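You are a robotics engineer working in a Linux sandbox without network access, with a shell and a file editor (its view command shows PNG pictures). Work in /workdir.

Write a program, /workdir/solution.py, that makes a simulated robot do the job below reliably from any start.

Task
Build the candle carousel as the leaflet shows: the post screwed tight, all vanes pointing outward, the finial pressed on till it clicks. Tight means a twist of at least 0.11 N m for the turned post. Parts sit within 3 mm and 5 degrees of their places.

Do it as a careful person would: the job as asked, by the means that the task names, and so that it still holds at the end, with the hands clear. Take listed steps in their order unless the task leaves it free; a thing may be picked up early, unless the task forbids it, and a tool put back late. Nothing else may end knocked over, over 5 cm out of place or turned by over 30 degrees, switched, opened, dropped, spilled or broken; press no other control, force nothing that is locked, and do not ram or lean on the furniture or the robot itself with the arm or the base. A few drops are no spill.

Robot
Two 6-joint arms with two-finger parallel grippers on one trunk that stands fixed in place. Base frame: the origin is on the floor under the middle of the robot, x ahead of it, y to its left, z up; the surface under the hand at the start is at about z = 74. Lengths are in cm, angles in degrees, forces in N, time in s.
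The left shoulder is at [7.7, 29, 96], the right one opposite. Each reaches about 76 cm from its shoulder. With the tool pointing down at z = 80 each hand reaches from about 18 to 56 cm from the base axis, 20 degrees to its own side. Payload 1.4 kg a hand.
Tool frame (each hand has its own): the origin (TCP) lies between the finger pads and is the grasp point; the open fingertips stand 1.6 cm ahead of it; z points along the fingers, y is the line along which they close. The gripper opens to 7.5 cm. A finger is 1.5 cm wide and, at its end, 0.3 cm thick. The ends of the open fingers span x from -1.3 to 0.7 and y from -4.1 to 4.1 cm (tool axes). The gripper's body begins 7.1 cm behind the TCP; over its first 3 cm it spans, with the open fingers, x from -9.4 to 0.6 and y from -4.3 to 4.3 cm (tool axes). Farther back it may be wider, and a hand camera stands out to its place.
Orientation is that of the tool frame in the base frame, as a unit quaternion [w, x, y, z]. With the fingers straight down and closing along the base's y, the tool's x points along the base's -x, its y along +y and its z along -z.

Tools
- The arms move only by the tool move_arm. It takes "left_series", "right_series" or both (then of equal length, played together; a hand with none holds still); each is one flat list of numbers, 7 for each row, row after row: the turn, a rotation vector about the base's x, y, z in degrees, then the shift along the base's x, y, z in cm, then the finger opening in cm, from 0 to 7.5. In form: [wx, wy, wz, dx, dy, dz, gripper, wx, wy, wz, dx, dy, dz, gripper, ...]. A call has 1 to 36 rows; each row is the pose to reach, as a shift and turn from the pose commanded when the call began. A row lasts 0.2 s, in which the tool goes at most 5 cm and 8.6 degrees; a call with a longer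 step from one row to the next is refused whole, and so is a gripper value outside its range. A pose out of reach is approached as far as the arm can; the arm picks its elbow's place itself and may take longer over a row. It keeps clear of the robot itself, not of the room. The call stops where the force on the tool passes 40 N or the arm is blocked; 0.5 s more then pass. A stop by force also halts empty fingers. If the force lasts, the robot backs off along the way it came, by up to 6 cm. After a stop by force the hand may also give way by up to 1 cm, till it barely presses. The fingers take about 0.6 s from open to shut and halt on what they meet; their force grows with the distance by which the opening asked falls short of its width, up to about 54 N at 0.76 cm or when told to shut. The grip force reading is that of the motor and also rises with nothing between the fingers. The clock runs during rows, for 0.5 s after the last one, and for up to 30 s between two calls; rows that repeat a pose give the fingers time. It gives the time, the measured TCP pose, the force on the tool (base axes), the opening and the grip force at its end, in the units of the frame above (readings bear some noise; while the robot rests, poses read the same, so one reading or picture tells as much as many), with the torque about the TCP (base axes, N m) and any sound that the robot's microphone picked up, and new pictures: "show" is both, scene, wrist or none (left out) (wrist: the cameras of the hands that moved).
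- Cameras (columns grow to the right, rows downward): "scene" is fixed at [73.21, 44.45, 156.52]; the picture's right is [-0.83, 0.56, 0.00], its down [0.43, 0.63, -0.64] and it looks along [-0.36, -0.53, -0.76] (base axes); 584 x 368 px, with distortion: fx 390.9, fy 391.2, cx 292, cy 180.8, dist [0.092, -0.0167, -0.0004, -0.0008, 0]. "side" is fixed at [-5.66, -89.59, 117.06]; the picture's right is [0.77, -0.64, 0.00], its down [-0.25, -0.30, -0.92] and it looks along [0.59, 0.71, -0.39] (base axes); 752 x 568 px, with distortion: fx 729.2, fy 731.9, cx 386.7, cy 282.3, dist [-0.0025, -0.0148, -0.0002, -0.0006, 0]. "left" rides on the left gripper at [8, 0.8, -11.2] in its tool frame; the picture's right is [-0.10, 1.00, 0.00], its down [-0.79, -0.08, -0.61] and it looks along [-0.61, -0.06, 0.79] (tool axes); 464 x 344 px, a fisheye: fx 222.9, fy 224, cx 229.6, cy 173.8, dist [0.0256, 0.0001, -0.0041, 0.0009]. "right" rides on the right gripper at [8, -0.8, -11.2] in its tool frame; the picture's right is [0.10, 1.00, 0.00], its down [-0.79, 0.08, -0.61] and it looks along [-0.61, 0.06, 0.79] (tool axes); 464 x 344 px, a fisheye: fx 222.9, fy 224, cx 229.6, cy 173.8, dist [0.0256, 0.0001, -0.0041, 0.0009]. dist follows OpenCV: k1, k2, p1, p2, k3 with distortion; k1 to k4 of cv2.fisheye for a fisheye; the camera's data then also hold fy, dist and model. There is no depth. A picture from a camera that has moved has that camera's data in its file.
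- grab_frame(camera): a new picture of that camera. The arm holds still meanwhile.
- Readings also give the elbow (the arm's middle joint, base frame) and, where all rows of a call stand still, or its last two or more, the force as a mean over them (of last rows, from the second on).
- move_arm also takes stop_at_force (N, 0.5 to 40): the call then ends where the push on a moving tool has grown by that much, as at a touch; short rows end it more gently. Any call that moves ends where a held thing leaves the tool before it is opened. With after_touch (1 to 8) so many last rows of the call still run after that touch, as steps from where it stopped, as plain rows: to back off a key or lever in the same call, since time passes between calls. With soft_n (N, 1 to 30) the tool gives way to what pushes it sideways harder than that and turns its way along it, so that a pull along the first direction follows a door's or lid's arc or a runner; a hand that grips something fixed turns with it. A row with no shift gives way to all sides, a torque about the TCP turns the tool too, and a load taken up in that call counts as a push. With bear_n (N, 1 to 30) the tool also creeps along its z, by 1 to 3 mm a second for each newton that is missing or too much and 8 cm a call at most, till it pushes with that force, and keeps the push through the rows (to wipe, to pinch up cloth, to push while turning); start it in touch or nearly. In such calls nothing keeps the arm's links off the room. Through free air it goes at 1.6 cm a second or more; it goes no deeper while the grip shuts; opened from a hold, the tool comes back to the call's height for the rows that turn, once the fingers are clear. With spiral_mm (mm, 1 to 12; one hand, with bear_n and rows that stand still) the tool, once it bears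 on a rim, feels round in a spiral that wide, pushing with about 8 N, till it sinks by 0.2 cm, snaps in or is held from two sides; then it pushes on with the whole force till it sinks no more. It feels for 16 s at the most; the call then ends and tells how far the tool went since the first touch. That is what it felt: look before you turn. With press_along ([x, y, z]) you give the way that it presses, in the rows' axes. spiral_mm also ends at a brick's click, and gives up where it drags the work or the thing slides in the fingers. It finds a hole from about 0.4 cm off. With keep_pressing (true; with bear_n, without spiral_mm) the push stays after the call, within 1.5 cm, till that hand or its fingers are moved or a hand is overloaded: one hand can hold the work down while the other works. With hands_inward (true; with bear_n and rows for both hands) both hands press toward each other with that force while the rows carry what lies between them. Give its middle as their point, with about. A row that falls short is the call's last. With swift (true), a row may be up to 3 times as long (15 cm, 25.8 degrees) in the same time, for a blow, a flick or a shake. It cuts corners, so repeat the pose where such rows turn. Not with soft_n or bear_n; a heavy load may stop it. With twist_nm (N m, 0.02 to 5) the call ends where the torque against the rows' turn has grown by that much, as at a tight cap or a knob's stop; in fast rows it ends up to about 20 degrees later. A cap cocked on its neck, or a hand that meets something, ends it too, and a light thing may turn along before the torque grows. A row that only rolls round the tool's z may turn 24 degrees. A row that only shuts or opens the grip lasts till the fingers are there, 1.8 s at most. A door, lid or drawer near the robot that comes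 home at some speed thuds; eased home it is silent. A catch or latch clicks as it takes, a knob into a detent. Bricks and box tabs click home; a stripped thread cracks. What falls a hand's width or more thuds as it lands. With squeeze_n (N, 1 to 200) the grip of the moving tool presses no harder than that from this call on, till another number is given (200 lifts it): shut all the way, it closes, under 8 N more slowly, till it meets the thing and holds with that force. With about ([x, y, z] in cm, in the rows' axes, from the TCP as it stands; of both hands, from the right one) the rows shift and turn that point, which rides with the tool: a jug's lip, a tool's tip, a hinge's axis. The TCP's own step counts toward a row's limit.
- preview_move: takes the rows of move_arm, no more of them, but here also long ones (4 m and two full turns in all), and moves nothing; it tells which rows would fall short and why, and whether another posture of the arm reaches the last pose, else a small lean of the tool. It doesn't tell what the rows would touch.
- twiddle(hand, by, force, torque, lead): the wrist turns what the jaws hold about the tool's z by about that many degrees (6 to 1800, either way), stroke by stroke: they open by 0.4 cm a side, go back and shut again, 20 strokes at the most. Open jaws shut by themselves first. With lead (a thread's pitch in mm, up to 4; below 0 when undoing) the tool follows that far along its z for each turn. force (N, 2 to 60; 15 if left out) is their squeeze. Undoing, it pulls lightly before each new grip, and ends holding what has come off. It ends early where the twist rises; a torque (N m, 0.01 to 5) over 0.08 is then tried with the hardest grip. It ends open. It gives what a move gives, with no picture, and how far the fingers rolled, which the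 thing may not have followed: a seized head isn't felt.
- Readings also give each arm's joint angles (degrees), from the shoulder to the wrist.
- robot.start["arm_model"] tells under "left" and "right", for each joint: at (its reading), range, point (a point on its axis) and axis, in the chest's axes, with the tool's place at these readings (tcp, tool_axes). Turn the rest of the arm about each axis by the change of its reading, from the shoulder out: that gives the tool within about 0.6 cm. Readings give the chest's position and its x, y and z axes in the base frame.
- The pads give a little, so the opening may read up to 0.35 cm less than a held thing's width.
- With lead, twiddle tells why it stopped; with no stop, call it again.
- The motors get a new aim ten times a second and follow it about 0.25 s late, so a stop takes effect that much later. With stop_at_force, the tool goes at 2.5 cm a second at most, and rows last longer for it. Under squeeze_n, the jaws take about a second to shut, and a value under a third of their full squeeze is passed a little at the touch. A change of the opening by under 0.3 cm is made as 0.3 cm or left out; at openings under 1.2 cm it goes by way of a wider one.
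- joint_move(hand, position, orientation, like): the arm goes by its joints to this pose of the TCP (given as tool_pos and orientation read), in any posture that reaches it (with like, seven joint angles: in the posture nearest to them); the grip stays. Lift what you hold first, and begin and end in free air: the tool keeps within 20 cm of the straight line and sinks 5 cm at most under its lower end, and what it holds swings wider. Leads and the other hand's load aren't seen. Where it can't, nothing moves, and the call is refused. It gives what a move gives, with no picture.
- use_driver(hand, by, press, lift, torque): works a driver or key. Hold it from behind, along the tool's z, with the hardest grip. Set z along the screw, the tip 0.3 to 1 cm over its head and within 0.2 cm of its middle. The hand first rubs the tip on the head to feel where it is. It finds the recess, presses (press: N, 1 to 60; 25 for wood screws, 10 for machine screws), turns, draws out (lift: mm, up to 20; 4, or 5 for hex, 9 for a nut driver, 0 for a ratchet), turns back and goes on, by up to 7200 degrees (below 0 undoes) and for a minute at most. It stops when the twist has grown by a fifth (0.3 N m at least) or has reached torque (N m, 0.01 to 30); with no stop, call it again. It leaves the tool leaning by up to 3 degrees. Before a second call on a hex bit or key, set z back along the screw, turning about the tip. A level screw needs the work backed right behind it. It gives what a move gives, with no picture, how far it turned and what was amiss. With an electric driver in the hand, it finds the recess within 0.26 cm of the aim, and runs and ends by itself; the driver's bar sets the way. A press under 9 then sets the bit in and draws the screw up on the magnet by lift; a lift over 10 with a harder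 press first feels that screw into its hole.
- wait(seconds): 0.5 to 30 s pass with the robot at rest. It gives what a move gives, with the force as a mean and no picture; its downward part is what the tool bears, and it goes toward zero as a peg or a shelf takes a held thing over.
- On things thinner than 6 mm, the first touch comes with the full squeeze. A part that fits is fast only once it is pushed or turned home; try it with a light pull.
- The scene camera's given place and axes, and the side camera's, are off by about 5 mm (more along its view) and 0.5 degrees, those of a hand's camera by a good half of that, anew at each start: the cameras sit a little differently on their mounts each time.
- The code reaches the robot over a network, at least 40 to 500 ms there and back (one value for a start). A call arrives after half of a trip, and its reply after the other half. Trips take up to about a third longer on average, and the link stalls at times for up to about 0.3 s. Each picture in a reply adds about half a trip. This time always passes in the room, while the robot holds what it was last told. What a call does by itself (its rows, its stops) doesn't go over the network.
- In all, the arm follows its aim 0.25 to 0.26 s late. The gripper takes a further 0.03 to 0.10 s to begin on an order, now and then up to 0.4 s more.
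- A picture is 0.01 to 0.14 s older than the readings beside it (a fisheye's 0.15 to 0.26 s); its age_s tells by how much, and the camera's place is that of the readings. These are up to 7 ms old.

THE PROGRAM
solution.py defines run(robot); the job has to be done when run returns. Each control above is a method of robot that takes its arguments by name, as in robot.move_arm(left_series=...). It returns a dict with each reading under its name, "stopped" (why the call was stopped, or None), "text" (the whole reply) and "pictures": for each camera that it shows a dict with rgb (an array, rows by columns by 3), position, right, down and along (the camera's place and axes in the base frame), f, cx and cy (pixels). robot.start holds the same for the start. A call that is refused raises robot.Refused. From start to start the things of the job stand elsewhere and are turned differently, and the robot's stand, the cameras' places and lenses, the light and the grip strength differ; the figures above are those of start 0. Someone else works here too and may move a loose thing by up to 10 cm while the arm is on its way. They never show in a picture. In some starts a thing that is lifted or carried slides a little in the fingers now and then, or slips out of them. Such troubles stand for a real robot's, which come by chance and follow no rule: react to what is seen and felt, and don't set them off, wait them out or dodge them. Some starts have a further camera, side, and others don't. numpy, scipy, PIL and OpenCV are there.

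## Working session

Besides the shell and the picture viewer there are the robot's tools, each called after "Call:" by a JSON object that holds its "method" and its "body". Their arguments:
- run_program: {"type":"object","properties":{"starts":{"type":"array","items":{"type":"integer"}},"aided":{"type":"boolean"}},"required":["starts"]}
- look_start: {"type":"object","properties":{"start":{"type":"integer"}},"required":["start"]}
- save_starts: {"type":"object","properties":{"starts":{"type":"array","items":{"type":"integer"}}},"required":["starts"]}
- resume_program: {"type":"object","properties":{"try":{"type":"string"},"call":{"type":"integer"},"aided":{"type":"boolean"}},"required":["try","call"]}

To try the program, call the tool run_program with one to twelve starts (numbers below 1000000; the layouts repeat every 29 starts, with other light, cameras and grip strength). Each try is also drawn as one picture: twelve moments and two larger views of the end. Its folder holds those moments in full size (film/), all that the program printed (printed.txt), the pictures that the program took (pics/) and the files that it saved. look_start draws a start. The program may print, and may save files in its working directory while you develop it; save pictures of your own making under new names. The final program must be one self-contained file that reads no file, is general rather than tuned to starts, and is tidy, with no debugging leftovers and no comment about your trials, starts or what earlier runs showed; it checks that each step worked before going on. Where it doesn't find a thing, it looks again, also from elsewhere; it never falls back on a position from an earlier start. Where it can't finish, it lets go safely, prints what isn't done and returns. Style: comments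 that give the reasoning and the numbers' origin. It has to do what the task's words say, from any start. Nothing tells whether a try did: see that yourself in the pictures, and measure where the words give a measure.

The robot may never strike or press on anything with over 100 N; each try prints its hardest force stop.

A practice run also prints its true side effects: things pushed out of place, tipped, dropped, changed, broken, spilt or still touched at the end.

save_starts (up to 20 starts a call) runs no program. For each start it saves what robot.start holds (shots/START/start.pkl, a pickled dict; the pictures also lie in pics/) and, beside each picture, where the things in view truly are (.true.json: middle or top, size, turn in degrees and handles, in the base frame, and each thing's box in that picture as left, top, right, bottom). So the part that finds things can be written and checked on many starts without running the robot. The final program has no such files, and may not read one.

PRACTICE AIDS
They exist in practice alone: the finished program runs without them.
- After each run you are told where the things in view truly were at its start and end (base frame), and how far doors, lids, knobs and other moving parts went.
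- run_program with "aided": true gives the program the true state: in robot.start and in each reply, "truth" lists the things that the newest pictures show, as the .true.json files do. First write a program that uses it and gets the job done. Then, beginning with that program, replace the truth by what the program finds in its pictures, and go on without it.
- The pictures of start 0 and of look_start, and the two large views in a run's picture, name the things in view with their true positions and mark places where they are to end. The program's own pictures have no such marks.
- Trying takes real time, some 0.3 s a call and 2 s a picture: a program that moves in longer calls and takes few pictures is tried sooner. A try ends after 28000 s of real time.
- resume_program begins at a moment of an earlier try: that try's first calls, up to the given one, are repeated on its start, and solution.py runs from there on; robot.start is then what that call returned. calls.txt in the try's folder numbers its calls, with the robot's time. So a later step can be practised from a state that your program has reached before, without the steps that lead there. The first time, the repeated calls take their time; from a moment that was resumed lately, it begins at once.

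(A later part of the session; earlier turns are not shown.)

```bash
cd /workdir && cat src/80_hands.py
```

```text
# ---------------------------------------------------------------------------------------------
# Handling: choosing grasps, picking parts up and putting them down.
# ---------------------------------------------------------------------------------------------

BACK_OFF, LIFT = 3.5, 3.0       # cm from which a hand comes to a part, and a part to its place
ABSENT = 0.33                   # a thing that is there shows 0.6 to 0.9 of its edges; chance gives 0.2
EMPTY = 0.07                    # the fingers' gap with nothing between; a vane's blade reads 0.13
ANYWHERE = ()                   # in place of the poses in which to put a part down
HOP = 2.5                       # what speaks against putting a part down on the way (see rate)


def below(share, limit):
    return share is not None and share < limit


class Lost(Failed):
    """A part is not where it was thought to be."""

    def __init__(self, part):
        super().__init__(f"the {part.kind} is not where it was")
        self.part = part


class Blocked(Failed):
    """No hand can get at a part."""

    def __init__(self, part):
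        super().__init__(f"no way was found to take the {part.kind}")
        self.part = part


class Hands(Survey):
    site = None     # where the carousel is built

    # ----- planning -----

    def wheel(self):
        """The vanes in the hub. Plans for the next one leave them out, as they can be spun aside."""
        return [t for t in self.parts if t.kind == "vane" and t.host]

    def wheel_to_come(self, part):
        """The space that the vanes will fill by the time that this part is wanted."""
        clouds = [drum(11.8, 17.2, 19.8) + self.site] * (part.kind in ("vane", "finial"))
        return Solids.around(*clouds)

    def rate(self, arm, poses, grasps, which, scene, rise=LIFT, slew=0):
        """What speaks against holding a part at each of its poses (..., 4, 4) in each of the grasps:
        joints near their ends and little room. Infinite where the hand can't get there and away."""
        tools = slewed(poses[..., None, :, :] @ grasps.poses[which], slew)
        shape, tools = tools.shape[:-2], tools.reshape(-1, 4, 4)
        opening = np.broadcast_to(grasps.opening_for(which, slew), shape).ravel()
        cost, k = np.zeros(len(tools)), np.arange(len(tools))
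        for up, back, least, weight in ((0, 0, 0.08, 0.1), (0, BACK_OFF, 0.4, 0.2), (rise, 0, 0.2, 0.2),
                                        (rise / 2, 0, 0.08, 0.05), (0, BACK_OFF / 2, 0.08, 0.05)):
            joints = arm.solve(shift(z=up) @ tools[k] @ shift(z=-back))
            spare = spare_range(joints)
            k, joints, spare = k[spare > 0], joints[spare > 0], spare[spare > 0]
            room = self.room(arm, joints, scene, opening[k]) if len(k) else spare
            cost[k] += 0.9 / (spare + 2) + weight / np.maximum(room, least)
            k = k[room > least]
        # A hand that leans over to the other's side is in the way of that one's camera.
        out, across = np.full(len(tools), np.inf), -arm.side * (tools[:, 1, :3] @ [-4.4, 0, -12])
        out[k] = (cost + 0.04 * np.maximum(across + 3, 0))[k]
        return out.reshape(shape)

    def free_spots(self, part, scene, spacing):
        """Points on the bench top, and how much room there is round each. The edges are given a wide
        berth: what is nudged over one is gone for good."""
        points = self.bench_points(spacing, 0.0)
        local = moved(inverse(self.bench.pose), points)
        return points, np.min([scene.clearance(spheres(points + UP)[:, None], 12), local[:, 0] - 1.5,
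                               BENCH_HALF_WIDTH - 4 - np.abs(local[:, 1]),
                               norm(points - self.site) - (12 if part.kind != "base" else -np.inf)], 0)

    def rests(self, part, scene):
        """Poses in which the part could be put down, in sets that come to the same once it is let go."""
        ways, yaws = [ROUND], turn(Z, np.arange(0, 360, 20) + self.random.uniform(0, 20))
        if part.kind == "vane":
            overturned = part.tilt > 20 and angle(part.pose[2, :3], LIES["vane"][2, :3]) > 30
            tipped = TIPPED["vane"] * bool(overturned or part.in_hand is not None)
            ways = [yaw @ np.array([LIES["vane"], *tipped]) for yaw in yaws]
            ways += [yaw @ lies[None] for yaw in yaws[::2] for lies in OVERTURNED if overturned]
        elif part.kind in LIES:
            # A rocked finial offers fewer grasps; every other try reckons with that.
            lies = ROCKED if part.kind == "finial" and part.tries % 2 else LIES[part.kind]
            ways += [yaw @ lies @ turn(Z, [0, 180]) for yaw in yaws]
        elif part.tilt > 45:
            ways += [yaw @ tipped @ ROUND for yaw in ROUND[::3] for tipped in TIPPED.get(part.kind, ())]
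        points, free = self.free_spots(part, scene, 1.5)
        nearest, out = KDTree(points[:, :2]), []
        for way in ways:
            middle = moved(way[0], part.shape.middle[None])[0] * (1, 1, 0)
            off, k = nearest.query(points[:, None, :2] + (moved(way[0], part.shape.marks[:16]) - middle)[:, :2])
            slack = (free[k] - off).min(1) - 1.2
            for arm in self.arms:       # with room round it, and about 39 cm out, where the hand is most nimble
                worth = np.minimum(slack, 3) - np.abs(norm(points[:, :2] - (6, 30 * arm.side)) - 39) / 4
                worth = np.where(slack > 0, worth + self.random.uniform(0, part.tries, len(points)), -np.inf)
                for _ in range(5 if way is ROUND else 3):
                    if worth.max() > -6:
                        spot = points[np.argmax(worth)]
                        out.append(shift(*(spot - middle)) @ way)
                        worth[norm(points - spot) < 8] = -np.inf
        if not out:
            raise Failed(f"there is no free spot for the {part.kind}")
        return out

    def neighbours(self, part, without=()):
        """The other loose parts. They are known less well than the racks, and a touch would move them."""
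        return Solids.join(t.solids() for t in self.parts if t is not part and t not in without and not t.host)

    def picks(self, part, slew=0, without=(), more=()):
        """What speaks against each arm's taking the part, in each of its turns, in each grasp."""
        grasps, scene = GRASPS[part.kind], Solids.join([self.obstacles(but=[part] * (not slew) + list(without)), *more])
        poses, every = part.pose @ grasps.turns, slice(None)
        hands = carried(slewed(poses[:, None] @ grasps.poses, slew), hand_spheres(grasps.opening_for(every, slew)))
        crowding = 1.5 * (1 - self.neighbours(part, without).clearance(hands, 1))
        return grasps.cost + crowding + [self.rate(arm, poses, grasps, every, scene, LIFT, slew) for arm in self.arms]

    def choose(self, part, seats, rise, clear_site=False):
        """How to go on with a loose part: how to take it (see pick), and where to put it down first
        (None if it can go straight to a seat)."""
        grasps, scene = GRASPS[part.kind], self.obstacles(but=[part])
        every, fitting = np.arange(len(grasps.cost)), np.flatnonzero(grasps.fits)
        if part.kind not in ("vane", "base", "hub") and part.tilt > 3:     # so that the pads can close level
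            part.pose, part.anchor = frame(-UP, part.pose[:3, 2], part.pose[:3, 3]), None
        if part.anchor is None:     # nothing lies in the bench top, whatever a far look said
            part.pose = shift(z=max(-self.bench.height_of(part), 0)) @ part.pose
        picks = self.picks(part)
        finish = np.full((2, len(every)), np.inf)
        at_seat = self.obstacles(but=[part] + self.wheel()) if part.kind == "vane" else scene
        finish[:, fitting] = [self.rate(arm, seats, grasps, fitting, at_seat, rise).min(0) for arm in self.arms]
        onward, spot = finish + (np.inf if clear_site else 0), np.full(finish.shape, -1)
        if (picks.min(1) + onward).min() > (HOP + 3 if part.kind != "base" else 99):
            rests = self.rests(part, scene)
            first = np.cumsum([0] + [len(r) for r in rests[:-1]])
            crowded = Solids.join([scene, self.neighbours(part).grown(0.7)]
                                  + [self.wheel_to_come(part)] * (clear_site or bool(self.wheel())))
            each = np.array([self.rate(arm, np.concatenate(rests), grasps, every, crowded) for arm in self.arms])
            at = np.minimum.reduceat(each, first, 1)
            again = each[:, first] if part.kind == "vane" else at       # a tipped vane is taken again as it lies
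            later = finish if np.isfinite(finish).any() else np.where(grasps.fits, 0, np.inf)[None]
            for _ in range(4):      # the least still to come from each rest, over up to four more picks
                rest_cost = (again + grasps.cost + later[:, None]).min((0, 2)) + HOP
                via = at + rest_cost[:, None]
                later = np.minimum(later, via.min(1))
            spot = np.where(via.min(1) < onward, via.argmin(1), -1)
            onward = np.minimum(onward, via.min(1))
        # A far part that lies crosswise is taken askew, which only does for moving it.
        askew = ((0,), (15, -15), (30, -30), (45, -45))[:1 if part.tilt < 20 or part.kind == "base" else 4]
        # If no grasp leads anywhere, even with its neighbours moved, it is let fall in the open.
        for anyhow, slews in product((False, True)[:1 + (part.tries > 0 and part.kind != "base")], askew):
            if slews[0]:
                onward, spot = via.min(1), via.argmin(1)
            total = np.array([self.picks(part, slew) if slew else picks for slew in slews])
            total += 0 if anyhow else onward[:, None]
            total += self.random.uniform(0, 1.5 * part.tries, total.shape)      # after a failure, try another way
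            if np.isfinite(total.min()):
                s, a, k, g = np.unravel_index(np.argmin(total), total.shape)
                rest = ANYWHERE if anyhow else None if spot[a, g] < 0 else rests[spot[a, g]]
                return (self.arms[a], g, grasps.turns[k], slews[s]), rest
        raise Blocked(part)

    # ----- looking closely -----

    def match(self, views, doubts, reaches, guesses=()):
        """Fit the things in doubts, and the cameras, to the views. Returns for each thing how well the
        pictures bear it out, or None if they show too little of it."""
        marks = [t for t in self.things() if t not in doubts and (t.in_hand is None or t in [v.arm.held for v in views])
                 and min(norm(t.middle - v.pose[:3, 3]) for v in views) < 30 + t.shape.size]

        def state():
            return [(v, "slip", v.slip) for v in views] + [(t, name, getattr(t, name)) for t in self.parts
                                                           for name in ("pose", "seat", "in_hand", "anchor")]

        def fitted(start, doubts, reaches):
            for entry in start:
                setattr(*entry)
            adjust(views, doubts, self.things(), reaches, marks)
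            scene = Solids.join(t.solids() for t in self.things())
            shares = {t: support(views, t, scene) for t in doubts}
            worth = sum(share * min(count, 60) for share, count in shares.values())
            return worth, {t: share if count > 12 else None for t, (share, count) in shares.items()}, state()

        before = state()
        worth, shares, after = fitted(before, doubts, reaches)
        worst = min(doubts, key=lambda t: 1 if shares[t] is None else shares[t])
        if below(shares[worst], 0.8 if worst.rocks else 0.55):      # it may have moved beyond the fit's reach
            cameras = [(v, "slip", v.slip) for v in views]      # or it went astray while these were still off
            fitted(before, doubts, ())
            loose, changes = {**doubts, worst: worst.doubt}, [cameras, *worst.other_guesses(), *guesses]
            best = max((fitted(before + change, loose, (9, 6, 3, 2)) for change in changes), key=lambda fit: fit[0])
            trace("guessed", worst.kind, round(shares[worst], 2), round(worth), round(best[0]))
            # A held part would also gain by merely showing more of itself from behind the fingers.
            if best[0] > worth + 5 and (worst.in_hand is None or not below(best[1][worst], shares[worst] + 0.08)):
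                worth, shares, after = best
        fitted(after, doubts, ())
        for hub in doubts:      # a bare hub looks much the same however it has spun, but for its holes
            if hub.kind == "hub" and hub.host and not any(t.host is hub for t in self.parts) and shares[hub]:
                turn_to_holes(views, hub)
                if support(views, hub, Solids.join(t.solids() for t in self.things()))[0] > shares[hub] + 0.02:
                    trace("HOLES", numbers(inverse(hub.host.pose @ hub.seat) @ hub.pose))
                    hub.seat, hub.anchor = inverse(hub.host.pose) @ hub.pose, None
                carry_along(self.parts)
        return shares

    def look(self, arms, doubts, reaches=(7, 5, 3, 2), guesses=()):
        """Take a picture with each of these hands, match it, and correct the hand's place by it."""
        self.views = [self.snap(arm) for arm in arms]
        shares = self.match(self.views, doubts, reaches, guesses)
        for view in self.views:
            view.arm.fix = motion(numbers(view.pose @ inverse(view.model) @ view.fix))     # kept a true rotation
        return shares

    def expect(self, arms, doubts, reaches=(7, 5, 3, 2), guesses=()):
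        """Look, and raise Lost for a thing that plainly isn't there."""
        before = {t: (t.pose, t.seat) for t in doubts}
        shares = self.look(arms, doubts, reaches, guesses)
        trace("look", " ".join(f"{t.kind} {shares[t] and round(shares[t], 2)} {np.round(t.pose[:3, 3] - before[t][0][:3, 3], 2)}" for t in doubts))
        for t, share in shares.items():
            if below(share, ABSENT):
                shot(self, t, 6)
                t.pose, t.seat = before[t]
                carry_along(self.parts)
                raise Lost(t)
        return shares

    # ----- picking and placing -----

    def set_grip(self, arm, opening, **options):
        arm.grip = float(np.clip(opening, 0, 7.5))
        for _ in range(2):
            with suppress(Stopped):     # as when the pads slip off an edge; the opening will tell
                return self.send(arm, np.array([arm.aim] * 3), **options)

    def shut(self, arm, squeeze):
        """Under a set squeeze the jaws take a second, which is two such calls."""
        for _ in range(2):
            self.set_grip(arm, 0, squeeze_n=squeeze)

    def reach(self, arm, T, opening=None, but=()):
        """Bring the tool to a pose by a free way, with the other arm out of it."""
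        arm.fix = np.eye(4)
        if opening is not None:
            arm.grip = arm.gap = opening
        goal = arm.solve(T)
        if spare_range(goal) < -3:
            raise Failed(f"the {arm.name} arm can't reach that far")
        other = self.other(arm)
        if other.held is None and other.solids().clearance(arm.spheres(goal), 9) < 8:
            self.rest(other)
        if not self.travel(arm, goal, but):
            self.rest(other)
            if not self.travel(arm, goal, but):
                raise Failed(f"the {arm.name} arm has no free way")

    def retreat(self, arm, way):
        """Shift the tool by this, or by as much of it as the arm's range allows."""
        for share in (1, 0.75, 0.5, 0.25):
            if spare_range(arm.solve(shift(*share * way) @ arm.pose)) > -4:
                return self.glide(arm, shift(*share * way) @ arm.pose)

    def close_on(self, arm, tool, squeeze, width):
        """Shut the fingers at this tool pose. Tells whether they hold something of that width; the
        pads give by up to 0.35 cm under the hardest grip."""
        self.glide(arm, tool, 0.3)
        self.trim(arm, tool, FINGERTIP * UP, (2, 2, 2, 0.13, 0.13, 0.11), 3)
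        self.shut(arm, squeeze)
        trace("closed", arm.gap, numbers(inverse(tool) @ arm.pose))
        return arm.gap > EMPTY and (-0.4 if squeeze > 100 else -0.25) < arm.gap - width < 0.25

    def pick(self, part, arm, grasp, twist, slew):
        grasps = GRASPS[part.kind]
        hold, opening = twist @ grasps.poses[grasp], grasps.opening_for(grasp, slew)
        planned = slewed(part.pose @ hold, slew)

        def tool():
            """It follows the part as that is seen better, but not so far that the plan no longer holds."""
            T = slewed(part.pose @ hold, slew)
            joints = arm.solve(T[None])
            if (spare_range(joints)[0] < -5 or norm(numbers(inverse(planned) @ T)[:3]) > 20
                    or self.room(arm, joints, self.obstacles(but=[part]), opening)[0] < -0.35):
                raise Failed(f"the {part.kind} lies otherwise than it seemed")
            return T

        trace("pick", part.kind, arm.name, grasp, slew, np.round(part.middle, 1), round(angle((part.pose @ hold)[:3, 2], -UP)))
        self.reach(arm, planned @ shift(z=-BACK_OFF), opening)
        self.expect([arm], {part: part.doubt / 2})
        self.glide(arm, tool() @ shift(z=-1.2))
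        with suppress(Lost):        # in the hand's shade too little of it may show; the fingers will tell
            self.expect([arm], {part: part.doubt / 4}, (4, 3, 2))
        if not self.close_on(arm, tool(), grasps.squeeze, grasps.width[grasp]):
            self.let_go(arm, max(opening, arm.gap + 1.5))
            raise Lost(part)
        # The pads square the part up and centre it; in their plane it stays where it lay.
        slid = numbers(inverse(arm.pose) @ slewed(part.pose @ hold, slew)) * (0, 1, 0, 1, 0, 1)
        arm.held, arm.grasp, arm.grasp_spoilt = part, grasp, False
        if part.kind not in ("base", "hub"):    # it has no holes round it, so its turn may be counted from the grasp
            hold = grasps.poses[grasp]
        part.in_hand = part.anchor = motion(slid) @ inverse(hold)
        askew = [inverse(slewed(arm.pose, left)) @ arm.pose @ part.in_hand
                 for left in np.linspace(0, slew, 1 + abs(slew) // 8)[1:]]
        self.retreat(arm, LIFT * UP)
        self.expect([arm], {part: CARRIED}, guesses=[[(part, "in_hand", T), (part, "anchor", T)] for T in askew])

    def let_go(self, arm, opening):
        """Open and draw back along the fingers."""
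        if arm.held is not None:
            arm.held.in_hand = arm.held.anchor = None
            arm.held = None
        self.set_grip(arm, opening)
        self.retreat(arm, -BACK_OFF * arm.pose[:3, 2])

    def best_of(self, arm, poses, rise):
        """That one of the held part's possible poses which suits the arm best, as it now holds it."""
        part, grasps = arm.held, GRASPS[arm.held.kind]
        as_held = Grasps([(inverse(part.in_hand), grasps.width[arm.grasp], grasps.slack[arm.grasp], 0, True)], 0)
        scene = self.obstacles(but=[part])
        cost = self.rate(arm, poses, as_held, [0], scene, rise)[:, 0]
        if not np.isfinite(cost.min()):     # it sits a little otherwise than planned
            joints = arm.solve(poses @ as_held.poses[0])
            over = arm.solve(shift(z=rise) @ poses @ as_held.poses[0])
            cost = np.where(np.minimum(spare_range(joints), spare_range(over)) > -3, 0, np.inf)
            cost[cost == 0] = -self.room(arm, joints[cost == 0], scene, as_held.opening[0])
            if cost.min() > 0.15:
                raise Failed(f"the {part.kind} can't be brought to its place as it is held")
        return int(np.argmin(cost))

    def landing(self, arm, poses):
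        """The best of these poses on the bench, and how far over it the part must be let go for the
        fingers to keep clear."""
        for drop in (0, 0.35):
            with suppress(Failed):
                return poses[self.best_of(arm, shift(z=drop) @ poses, LIFT)], drop
        return poses[self.best_of(arm, shift(z=0.8) @ poses, LIFT)], 0.8

    def anywhere(self, arm):
        """Poses to get rid of the held part: upright or on a vane's usual side, or else as it would lie,
        or else, to topple as it will, with the hand as it is or pointing down."""
        part, scene = arm.held, self.obstacles(but=[arm.held])
        for upness in (0.95, -1):
            with suppress(Failed):
                poses = np.concatenate([T for T in self.rests(part, scene) if max(T[0, 2, 2], -T[0, 2, 1]) > upness])
                self.landing(arm, poses)
                return poses
        tools = np.array([arm.pose, *turn(Y, [180, 150, 210])])
        held = tools @ part.in_hand
        lowest = np.minimum(moved(held, part.shape.points)[..., 2].min(1),
                            carried(tools, hand_spheres(arm.gap))[..., 2].min(1))
        held = shift(*-moved(held, part.shape.middle[None])[:, 0, :2].T, -lowest) @ held
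        spots, free = self.free_spots(part, scene, 4.0)
        spots = spots[free > min(part.shape.size + 4, free.max() - 1)]
        return (shift(*spots.T)[:, None, None] @ ROUND[::2, None] @ held).reshape(-1, 4, 4)

    def put_down(self, arm, poses=ANYWHERE):
        part = arm.held
        if poses is ANYWHERE:
            arm.grasp_spoilt, poses = True, self.anywhere(arm)
        pose, drop = self.landing(arm, poses)
        trace("put", part.kind, np.round(pose[:3, 3], 1), round(angle(pose[:3, 2], UP)), drop)
        self.reach(arm, shift(z=LIFT) @ pose @ inverse(part.in_hand))
        try:
            self.expect([arm], {part: CARRIED})
        except Lost:
            if not arm.grasp_spoilt:
                raise
            drop = 0.8      # however it sits between the fingers, it has to be got rid of
        self.glide(arm, shift(z=drop + 0.7) @ pose @ inverse(part.in_hand))
        self.glide(arm, shift(z=drop - 0.25) @ pose @ inverse(part.in_hand), 0.25, learn=False)
        trace("down", numbers(inverse(pose) @ part.pose))
        self.glide(arm, arm.pose, learn=False)      # or the hand would plunge as it opens
        yaw = numbers(part.pose @ inverse(pose))[2]
        part.pose = shift(*(part.pose - pose)[:2, 3]) @ shift(*pose[:3, 3]) @ turn(Z, yaw) @ shift(*-pose[:3, 3]) @ pose
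        self.let_go(arm, max(GRASPS[part.kind].opening[arm.grasp], arm.gap + 1.1))
        if part.kind == "vane" and pose[2, 1] < 0.4:    # its roll is within those from which it falls the usual way
            part.pose = frame(part.pose[:3, 0], UP, np.r_[part.pose[:2, 3], TABLE]) @ LIES["vane"]
        self.expect([arm], {part: STANDING * (1 if part.tilt < 1 else (30, 30, 1, 1, 1, 5))}, (12, 7, 4, 2))

    def move_aside(self, part, seats):
        """Put a part down at a free spot, from which it is easy to take it to one of the seats."""
        self.current = part
        take, rest = self.choose(part, seats, LIFT, clear_site=True)
        self.pick(part, *take)
        self.put_down(take[0], rest)

    def fetch(self, part, seats, rise, make_ready=None):
        """Get the part into a hand in a grasp that can take it to one of the seats. Returns the arm.
        make_ready(arm, grasp) is called while both hands are still free."""
        for arm in self.arms:
            if arm.held is part:
                return arm
            if arm.held is not None:
                self.put_down(arm)
        for _ in range(6):
            take, rest = self.choose(part, seats, rise)
            if rest is None and make_ready:
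                make_ready(*take[:2])
            self.pick(part, *take)
            if rest is None:
                return take[0]
            self.put_down(take[0], rest)
        raise Failed(f"the {part.kind} could not be turned the right way")
```

```bash
cd /workdir && cat src/70_survey.py src/75_grasps.py
```

```text
# ---------------------------------------------------------------------------------------------
# The survey: find the bench, calibrate the arms on it, then find the parts.
# ---------------------------------------------------------------------------------------------

def find_bench(views):
    """The bench's pose to a cm or two, from its racks against the mat, in uncalibrated pictures."""
    xs, ys = np.arange(5, 80, 0.5), np.arange(-80, 80, 0.5)
    px, py = np.meshgrid(np.arange(-3, 26, 0.5), np.arange(-48, 48, 0.5), indexing="ij")
    outside = np.min([np.maximum(np.abs(px - T[0, 3]) - half_x, np.abs(py - T[1, 3]) - half_y)
                      for T, half_x, half_y, _ in RACKS], 0)
    wood, mat = (outside < 0) | (px < -1), ((outside > 1) & (outside < 4)) | ((px > 1.5) & (px < 4))
    pattern = (wood / wood.sum() - mat / mat.sum()).astype(np.float32)
    total = 0
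    for view in views:
        rgb, seen = view.colours(box(xs, ys, (TABLE + 1,)))
        plan = (seen * np.where(is_mat(rgb), -1, 1)).reshape(len(xs), len(ys)).astype(np.float32)
        total = total + cv2.dilate(cv2.matchTemplate(plan, pattern, cv2.TM_CCORR), np.ones((5, 5)))
    i, j = np.unravel_index(np.argmax(cv2.GaussianBlur(total, (0, 0), 2)), total.shape)
    return shift(xs[i] - px[0, 0], ys[j] - py[0, 0], TABLE)


def find_leaflet(views, bench):
    """The leaflet's pose on the bench: the straight foot of a wide patch where no picture shows mat."""
    low, step = np.array([15, -75]), 0.5
    xs, ys = np.arange(low[0], 75, step), np.arange(low[1], 75, step)
    looks = [view.colours(moved(bench.pose, box(xs, ys, (0,)))) for view in views]
    mat = np.minimum(sum(seen & is_mat(rgb) for rgb, seen in looks) / 2, 1).reshape(len(xs), len(ys))
    along, ends = np.linspace(-19, 19, 13), np.array([-1, 1])
    inside = np.vstack([box((0.5, 2), along, (0,)), box((1, 2.5, 4), (LEAFLET_HALF_WIDTH - 0.8) * ends, (0,))])
    outside = np.vstack([box((-0.5, -2), along, (0,)), box((1, 2.5, 4), (LEAFLET_HALF_WIDTH + 0.8) * ends, (0,))])
    best = (-np.inf, None)
    for yaw in range(-25, 26):
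        poses = shift(*grid(np.arange(32, 52, step), np.arange(-40, 40, step))) @ turn(Z, yaw)
        cells = np.rint((moved(poses, np.vstack([inside, outside]))[..., :2] - low) / step).astype(int)
        score = mat[cells[..., 0], cells[..., 1]] @ np.repeat([-1, 1], len(inside))
        best = max(best, (score.max(), poses[np.argmax(score)]), key=lambda pair: pair[0])
    return best[1]


def swing_onto(view, bench):
    """Turn an uncalibrated camera, by up to 8 degrees each way, till the racks' outline has mat outside it."""
    P, uv, normal, outer = view.outline(bench, bench.solids())
    if outer.sum() < 20:
        return
    P, normal = P[outer], normal[outer]
    # The bench's front edge is the one outline that has its mat on the inside.
    sign = np.where(moved(inverse(bench.pose) @ view.pose, P)[:, 0] < 1, -1, 1)
    across = 4 * unit(view.slopes(P, normal)) * (sign * norm(P) / view.focal[0])[:, None]
    mat = cv2.GaussianBlur(is_mat(view.image.astype(np.float32)).astype(np.float32), (0, 0), 2)
    turns = np.stack(grid(np.arange(-7, 7.1), np.arange(-7, 7.1), np.arange(-8, 8.1, 2), 0, 0, 0), -1)
    sides = []
    for side in (P + across, P - across):
        uv = view.project(moved(motion(-turns), side[::2])).astype(np.float32)
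        sides.append(cv2.remap(mat, uv[..., 0], uv[..., 1], cv2.INTER_NEAREST, borderMode=cv2.BORDER_REPLICATE))
    view.slip = turns[np.argmax((sides[0] - sides[1]).mean(1) - 0.001 * (turns ** 2).sum(1))]
    view.place()


class Survey(Cell):
    last_seen = None    # where to begin the search for a part that is missing

    def calibrate(self, reaches, camera_doubt=CAMERA_DOUBT):
        doubts = {self.bench: np.array([1e-3, 1e-3, 0.5, 3, 3, 1e-3])}
        doubts.update({t: t.doubt for t in self.parts})
        adjust(self.views, doubts, self.things(), reaches, beliefs=self.beliefs, camera_doubt=camera_doubt)

    def sweep(self, points, known, count, distance):
        for _ in range(count):
            for arm in self.arms:
                arm.fix = np.eye(4)
                if arm.held is None and self.viewpoint(arm, points, known, distance):
                    self.views.append(self.snap(arm))

    def lock_on(self):
        """Find the bench and calibrate both arms on its racks."""
        for arm in self.arms:
            self.rest(arm)
        self.views = []
        points = box(np.arange(30, 56, 6), np.arange(-54, 55, 6), (TABLE,))
        known = np.zeros((len(points), 3, 3))
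        for _ in range(3):
            self.bench = None
            self.sweep(points, known, 4, (24, 32))
            self.beliefs = {arm: seat_from_fingers([v for v in self.views if v.arm is arm]) for arm in self.arms}
            for view in self.views:
                view.arm.errors, view.slip = self.beliefs[view.arm][0].copy(), np.zeros(6)
                view.place()
            self.bench = Bench("bench", find_bench(self.views))
            for view in self.views:
                swing_onto(view, self.bench)
            for turn_doubt, reach in ((3, 8), (1.5, 6), (0.8, 5), (0.4, 4)):
                self.calibrate([reach] * 2, CAMERA_DOUBT * turn_doubt / CAMERA_DOUBT[0])
            for view in self.views:     # one that locked on wrongly starts afresh from the common fit
                view.slip = np.zeros(6)
            self.calibrate([8, 5, 3, 2])
            shares = [support([v for v in self.views if v.arm is arm], self.bench, self.bench.solids())[0]
                      for arm in self.arms]
            if min(shares) > 0.45:
                self.bench.leaflet = find_leaflet(self.views, self.bench)
                return
        self.bench = None
        raise Failed("the bench with its racks was not found")

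    def bench_points(self, spacing, z=1.0):
        """Points over the bench that an arm can reach."""
        points = moved(self.bench.pose, box(np.arange(0, 58, spacing), np.arange(-63, 64, spacing), (z,)))
        near = cdist(points[:, :2], [(6, 30), (6, -30)]).min(1) < 76
        return points[near & (self.bench.furniture().clearance(spheres(points)[:, None]) > 0)]

    def missing(self):
        return [kind for kind, count in COUNTS.items() if sum(t.kind == kind for t in self.parts) < count]

    def search(self, centre=None, radius=14):
        """Look for the missing parts round a place, or all over the bench."""
        low, high = self.bench.pose[:2, 3] + (-9, -BENCH_HALF_WIDTH), self.bench.pose[:2, 3] + (55, BENCH_HALF_WIDTH)
        points = self.bench_points(6 if centre is None else 3)
        if centre is not None:
            low, high = np.maximum(low, centre[:2] - radius - 6), np.minimum(high, centre[:2] + radius + 6)
            points = points[np.argsort(norm(points[:, :2] - centre[:2]))[:int(radius ** 2 / 3)]]
        # Till they are found, the whole layer that they may fill is kept clear of.
        height = 8.5 if "taper" in self.missing() else 5.5
        if "base" in self.missing():
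            tops = [t.middle[2] + t.shape.size - t.line()[-1].pose[2, 3] for t in self.parts if t.host]
            height = max([height] + tops)
        self.clutter = Solids.around(box(*zip(low, high), (TABLE, TABLE + height)))
        known, first = np.zeros((len(points), 3, 3)), not self.parts
        if first:
            known = self.in_sight(np.array([view.pose for view in self.views]), points).sum(0)
        else:
            self.views = []
        count, least_height = (7, 8) if centre is None else (4, 4)
        try:
            self.sweep(points, known, count, np.add((12, 22), max(height, least_height)))
        finally:
            self.clutter = Solids.around()
        return self.make_out(low, high, first)

    def make_out(self, low, high, first):
        """Find parts in the views. Those that show clearly serve as marks to place the cameras better
        for the rest. Returns places that are worth a closer look."""
        hints = []
        for least in (0.58, 0.54, 0.48):
            if first:
                self.calibrate([8, 5, 3, 2])
            for view in self.views * (not first):
                adjust([view], {}, self.things(), [5, 3, 2], self.things())
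            if not (self.missing() and self.views):
                break
            known = [t for t in self.parts if t.in_hand is None]
            found, gone, hints = find_parts(self.views, self.bench, known, low, high, least)
            for thing, seat in product(found, self.bench.pose @ TAPER_RACK_SEATS):
                off = norm(thing.middle - seat[:3, 3] - thing.shape.middle)
                if thing.kind == "taper" and thing.tilt < 6 and off < 0.6:
                    thing.pose = thing.anchor = seat    # the rack tells its place better than the pictures do
            for thing in found:
                thing.tries = self.tries.pop(thing.kind, 0)
            self.parts = [t for t in self.parts if t not in gone] + found
            trace("found", len(found), "gone", [(t.kind, np.round(t.middle)) for t in gone], [(t.kind, np.round(t.middle, 1), round(t.tilt)) for t in found[:3]], "missing", self.missing(), np.round(hints[:3]).tolist())
        return hints

    def recover(self, centre=None, kinds=COUNTS):
        """Find whatever is missing of these kinds: near where it was, then anywhere, then where
        something seemed to be."""
        places = [] if centre is None else [centre]
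        for _ in range(6):
            if set(kinds).isdisjoint(self.missing()):
                return
            if places:
                centre = places.pop(0)
                places = [place for place in places if norm(place - centre) > 8]
                self.search(centre)
            else:
                places = self.search()[:4]
        if not set(kinds).isdisjoint(self.missing()):
            raise Failed("not found: " + ", ".join(self.missing()))

    def survey(self):
        self.parts = []
        self.lock_on()
        hints = self.search()
        self.last_seen = hints[0] if hints else None


# ---------------------------------------------------------------------------------------------
# Ways to hold each part: tool poses in the part's frame.
# ---------------------------------------------------------------------------------------------

FINGERTIP = FINGER[0][0]
ROUND = turn(Z, np.arange(0, 360, 15))


class Grasps:
    """For each grasp: the tool's pose, the width between the pads, how much wider the fingers open
    for it, what speaks against it, and whether the part can be fitted in it or only moved."""

    def __init__(self, rows, squeeze, turns=ROUND):
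        self.poses, self.width, self.slack, self.cost, self.fits = (np.array(column) for column in zip(*rows))
        self.squeeze, self.turns = squeeze, turns
        self.opening = self.width + self.slack

    def opening_for(self, which, slew):
        """Askew, the part is wider, and the fingers' own width of some 2 cm adds to that."""
        slew, blade = np.radians(abs(slew)), self.width[which] < 0.3
        return np.minimum((self.opening[which] + 2.4 * blade * (slew > 0)) / np.cos(slew) + 2 * np.tan(slew), 7.5)


def slewed(tools, degrees):
    """Tool poses turned about the pads: so that they close level, and then about the upright."""
    if not degrees:
        return tools
    pads, closing = shift(*np.moveaxis((tools @ shift(z=1))[..., :3, 3], -1, 0)), tools[..., :3, 1]
    level = unit(np.cross(UP, closing)) * (90 - angle(closing, UP))[..., None]
    level = motion(np.c_[level.reshape(-1, 3), 0 * level.reshape(-1, 3)]).reshape(tools.shape)
    return pads @ turn(Z, degrees) @ level @ inverse(pads) @ tools


def pinch(point, closing, approach, past):
    """The tool's pose with its fingertips so far past a point."""
    return frame(np.cross(closing, approach), approach, np.array(point, float)) @ shift(z=past - FINGERTIP)


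def on_axis(pitch, past, height=0.0, floor=None):
    """A grasp of something round, leaning from its axis; with a floor, just above that."""
    T = pinch(height * UP, np.eye(3)[Y], turn(Y, pitch)[:3, :3] @ -UP, past)
    if floor is None:
        return T
    tips = moved(T, FINGER_POINTS[:, :3])
    return shift(z=floor - tips[np.abs(tips[:, 0]) < 4.2, 2].min()) @ T


def grasps_of(kind, rows, squeeze, turns=ROUND):
    """The rows, less those in which the hand would run into another piece of the same part."""
    solids = SHAPES[kind].solids
    rows = [row for row in rows if solids.clearance(carried(row[0], hand_spheres(row[1] + 0.3))) > -0.4]
    return Grasps(rows, squeeze, turns)


def lying(pitch, height, radius):
    """A grasp of something thin, as deep as the bench allows when it lies on that."""
    pitch_cos, pitch_sin = np.abs(turn(Y, pitch)[0, ::2][:2])
    return on_axis(pitch, min((radius - 0.2 - 0.7 * pitch_cos) / pitch_sin, 0.3), height)


def vane_grasps():
    """Its block is held by either pair of sides. Lying, it offers only the pair across the blade's
    root, where the fingertips must stop at the blade. To move it, its ends or its blade will do,
    and close by a rack its peg, the top of its block or the edge of its blade."""
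    rows, shape = [], SHAPES["vane"]
    face = box((0,), np.linspace(-0.55, 0.55, 8), np.linspace(0.05, 1.67, 12))
    block, blade = Solids.around(shape.clouds[0]), Solids.around(shape.clouds[2])
    wheel = Solids.join([SHAPES["hub"].solids] + [shape.solids.at(T @ DROOP) for T in HUB_HOLES[1:]])

    def fits(T, opening):       # whether it could go in as the last one, between five others
        return wheel.clearance(carried(HUB_HOLES[0] @ T @ shift(z=[0, -1, -2]), hand_spheres(opening))).min() > 0.15

    for sign in (1, -1):
        closing = sign * np.eye(3)
        for pitch in range(-45, 46, 15):
            T = pinch((-0.1, 0, 1.05), closing[Y], turn(Y, pitch)[:3, :3] @ -UP, 0.45)
            if blade.clearance(carried(T, hand_spheres(1.2))) > 0:
                rows.append((T, 1.18, 1.2, 0.002 * abs(pitch), fits(T, 2.4)))
            if abs(pitch) < 45:
                rows.append((shift(z=0.45) @ T, 1.18, 1.2, 2.0, False))
        for lean in (*range(-100, 101, 20), -10, -30):
            T = pinch((0, 0, -1.0), closing[X], turn(X, lean)[:3, :3] @ UP, 0.3)
            if block.clearance(carried(T, hand_spheres(0.94))) > 0.1:
                rows.append((T, 0.94, 1.4, 2.0, False))
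        for edge, lean in product((1, -1), (-40, -15, 15, 40)):
            T = BLADE @ pinch((6.4, 1.4 * edge, 0), closing[Z], -edge * turn(Z, lean)[:3, 1], 0.25)
            rows.append((T, 0.2, 1.4, 2.5, False))
        for lean in (*range(10, 81, 10), 55):
            tries = []
            for across, past in zip(*grid(np.arange(-0.6, 0.7, 0.1), np.arange(-0.9, 0.5, 0.05))):
                T = pinch((0, 0, 0.83), closing[X], turn(X, lean)[:3, :3] @ -UP, past) @ shift(x=across)
                x, _, z = moved(inverse(T), face).T
                covered = (z < FINGERTIP) & (x < FINGER_FRONT) & (x > -0.7 - 0.85 * (FINGERTIP - z))
                if hand_solids(2.0).clearance(carried(inverse(T), spheres(BLADE_ROOT))) > 0.1:
                    tries.append((covered.mean(), T))
            covered, T = max(tries, key=lambda pair: pair[0])
            rows.append((T, 1.38, 1.1, 1.5 - 3 * covered, fits(T, 2.5)))
        for lean in range(0, 360, 15):
            T = pinch((0, 0, 0.15), closing[Z], turn(Z, lean)[:3, :3] @ np.eye(3)[Y], 0.25)
            rows.append((T, 3.15, 1.6, 0.6, False))
        for lean in range(0, 360, 20):
            T = BLADE @ pinch((5.2, 0, 0), closing[Z], turn(Z, lean)[:3, :3] @ np.eye(3)[Y], 0.3)
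            if np.cos(np.radians(lean + 90)) < 0.8:
                rows.append((T, 0.2, 1.4, 1.2, False))
    return grasps_of("vane", rows, 30, np.eye(4)[None])


BLADE_ROOT = moved(BLADE, box((1.05, 1.2), np.linspace(-0.75, 0.75, 9), (-0.1, 0.1)))
PITCHES = (0, 12, -12, 24, -24, 34, -34, 43, -43, 50, -50, 56, -56)
STEEP = tuple(sign * pitch for pitch in range(30, 151, 10) for sign in (1, -1))
FLAT = tuple(sign * pitch for pitch in (40, 46, 52, 128, 134, 140) for sign in (1, -1))     # to reach far
GRASPS = {
    "base": grasps_of("base", [(on_axis(p, 0.5, floor=BASE_TOP + 0.15), 0.46, 1.8, abs(p) / 60, True)
                               for p in PITCHES], 200),
    # An overturned hub offers only its rim.
    "hub": grasps_of("hub", [(on_axis(p, 0.9, floor=HUB_TOP + 0.25), 2.38, 1.8, abs(p) / 90, True) for p in PITCHES]
                  + [(pinch((3.2, 0, HUB_TOP / 2), sign * UP, turn(Z, 180 + lean)[:3, 0], 0.6),
                      HUB_TOP, 1.6, 2.0, False) for lean in (0, 30, -30, 55, -55) for sign in (1, -1)], 60),
    # Upright, the hand's camera judges the height worst, so the fingers keep farthest from the dish.
    "socket": grasps_of("socket", [(on_axis(p, 0.9, floor=1.9 - (p / 95) ** 2), 1.78, 1.6, abs(p) / 90, True)
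                                   for p in PITCHES]
                     + [(on_axis(p, 0.5, 2.5), 1.78, 1.6, 1.5, abs(p) < 75) for p in STEEP if 55 < abs(p) < 95]
                     + [(on_axis(p, 0.25, 2.85), 1.8, 1.6, 1.8, False) for p in (49, -49, 52, -52, 55, -55)]
                     + [(on_axis(p, 0.5, 1.25), 3.4, 1.7, 2.5, False) for p in STEEP if abs(p) > 45], 35),
    # A taper that has rolled against a rack or the base offers only its ends.
    "taper": grasps_of("taper", [(on_axis(p, 1.3, 4.4), 1.36, 1.6, abs(p) / 90, True) for p in PITCHES]
                    + [(lying(p, 4.0, 0.68), 1.36, 1.6, 1.5, abs(p) < 75) for p in STEEP]
                    + [(pinch((0, 0, 3.37), sign * UP, np.eye(3)[X], 0.3) @ shift(x=across), 6.65, 0.85, 6.0, False)
                       for sign in (1, -1) for across in (0, -0.3)], 25),
    # The post is screwed on from above, with the palm just clear of its pin.
    "post": grasps_of("post", [(on_axis(0, FINGERTIP, 11.5), 2.6, 1.6, 0, True)]
                   + [(on_axis(p, 0.8, h), 2.62, 1.8, abs(h - 7) / 8, False) for p in STEEP for h in (6, 8, 10)]
                   + [(on_axis(p, 0.6, 0.8), 4.18, 1.6, 1.6, False) for p in FLAT]
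                   + [(on_axis(p, 0.3, 12.8), 2.1, 1.6, 1.6, False) for p in FLAT], 200),
    "finial": grasps_of("finial", [(on_axis(p, 0.6, 1.2), 2.24, 1.6, abs(p) / 90, abs(p) < 85)
                                   for p in (0, 15, -15) + STEEP + (-75,)], 200),
    "vane": vane_grasps(),
}
# The hub is spun by the pin on its top, lightly, so that the pads slip before the carousel lifts.
PIN_GRASPS = Grasps([(on_axis(p, 0.5, floor=HUB_BOSS + 0.33), 0.76, 2.0, abs(p) / 90, False) for p in PITCHES], 10)
```

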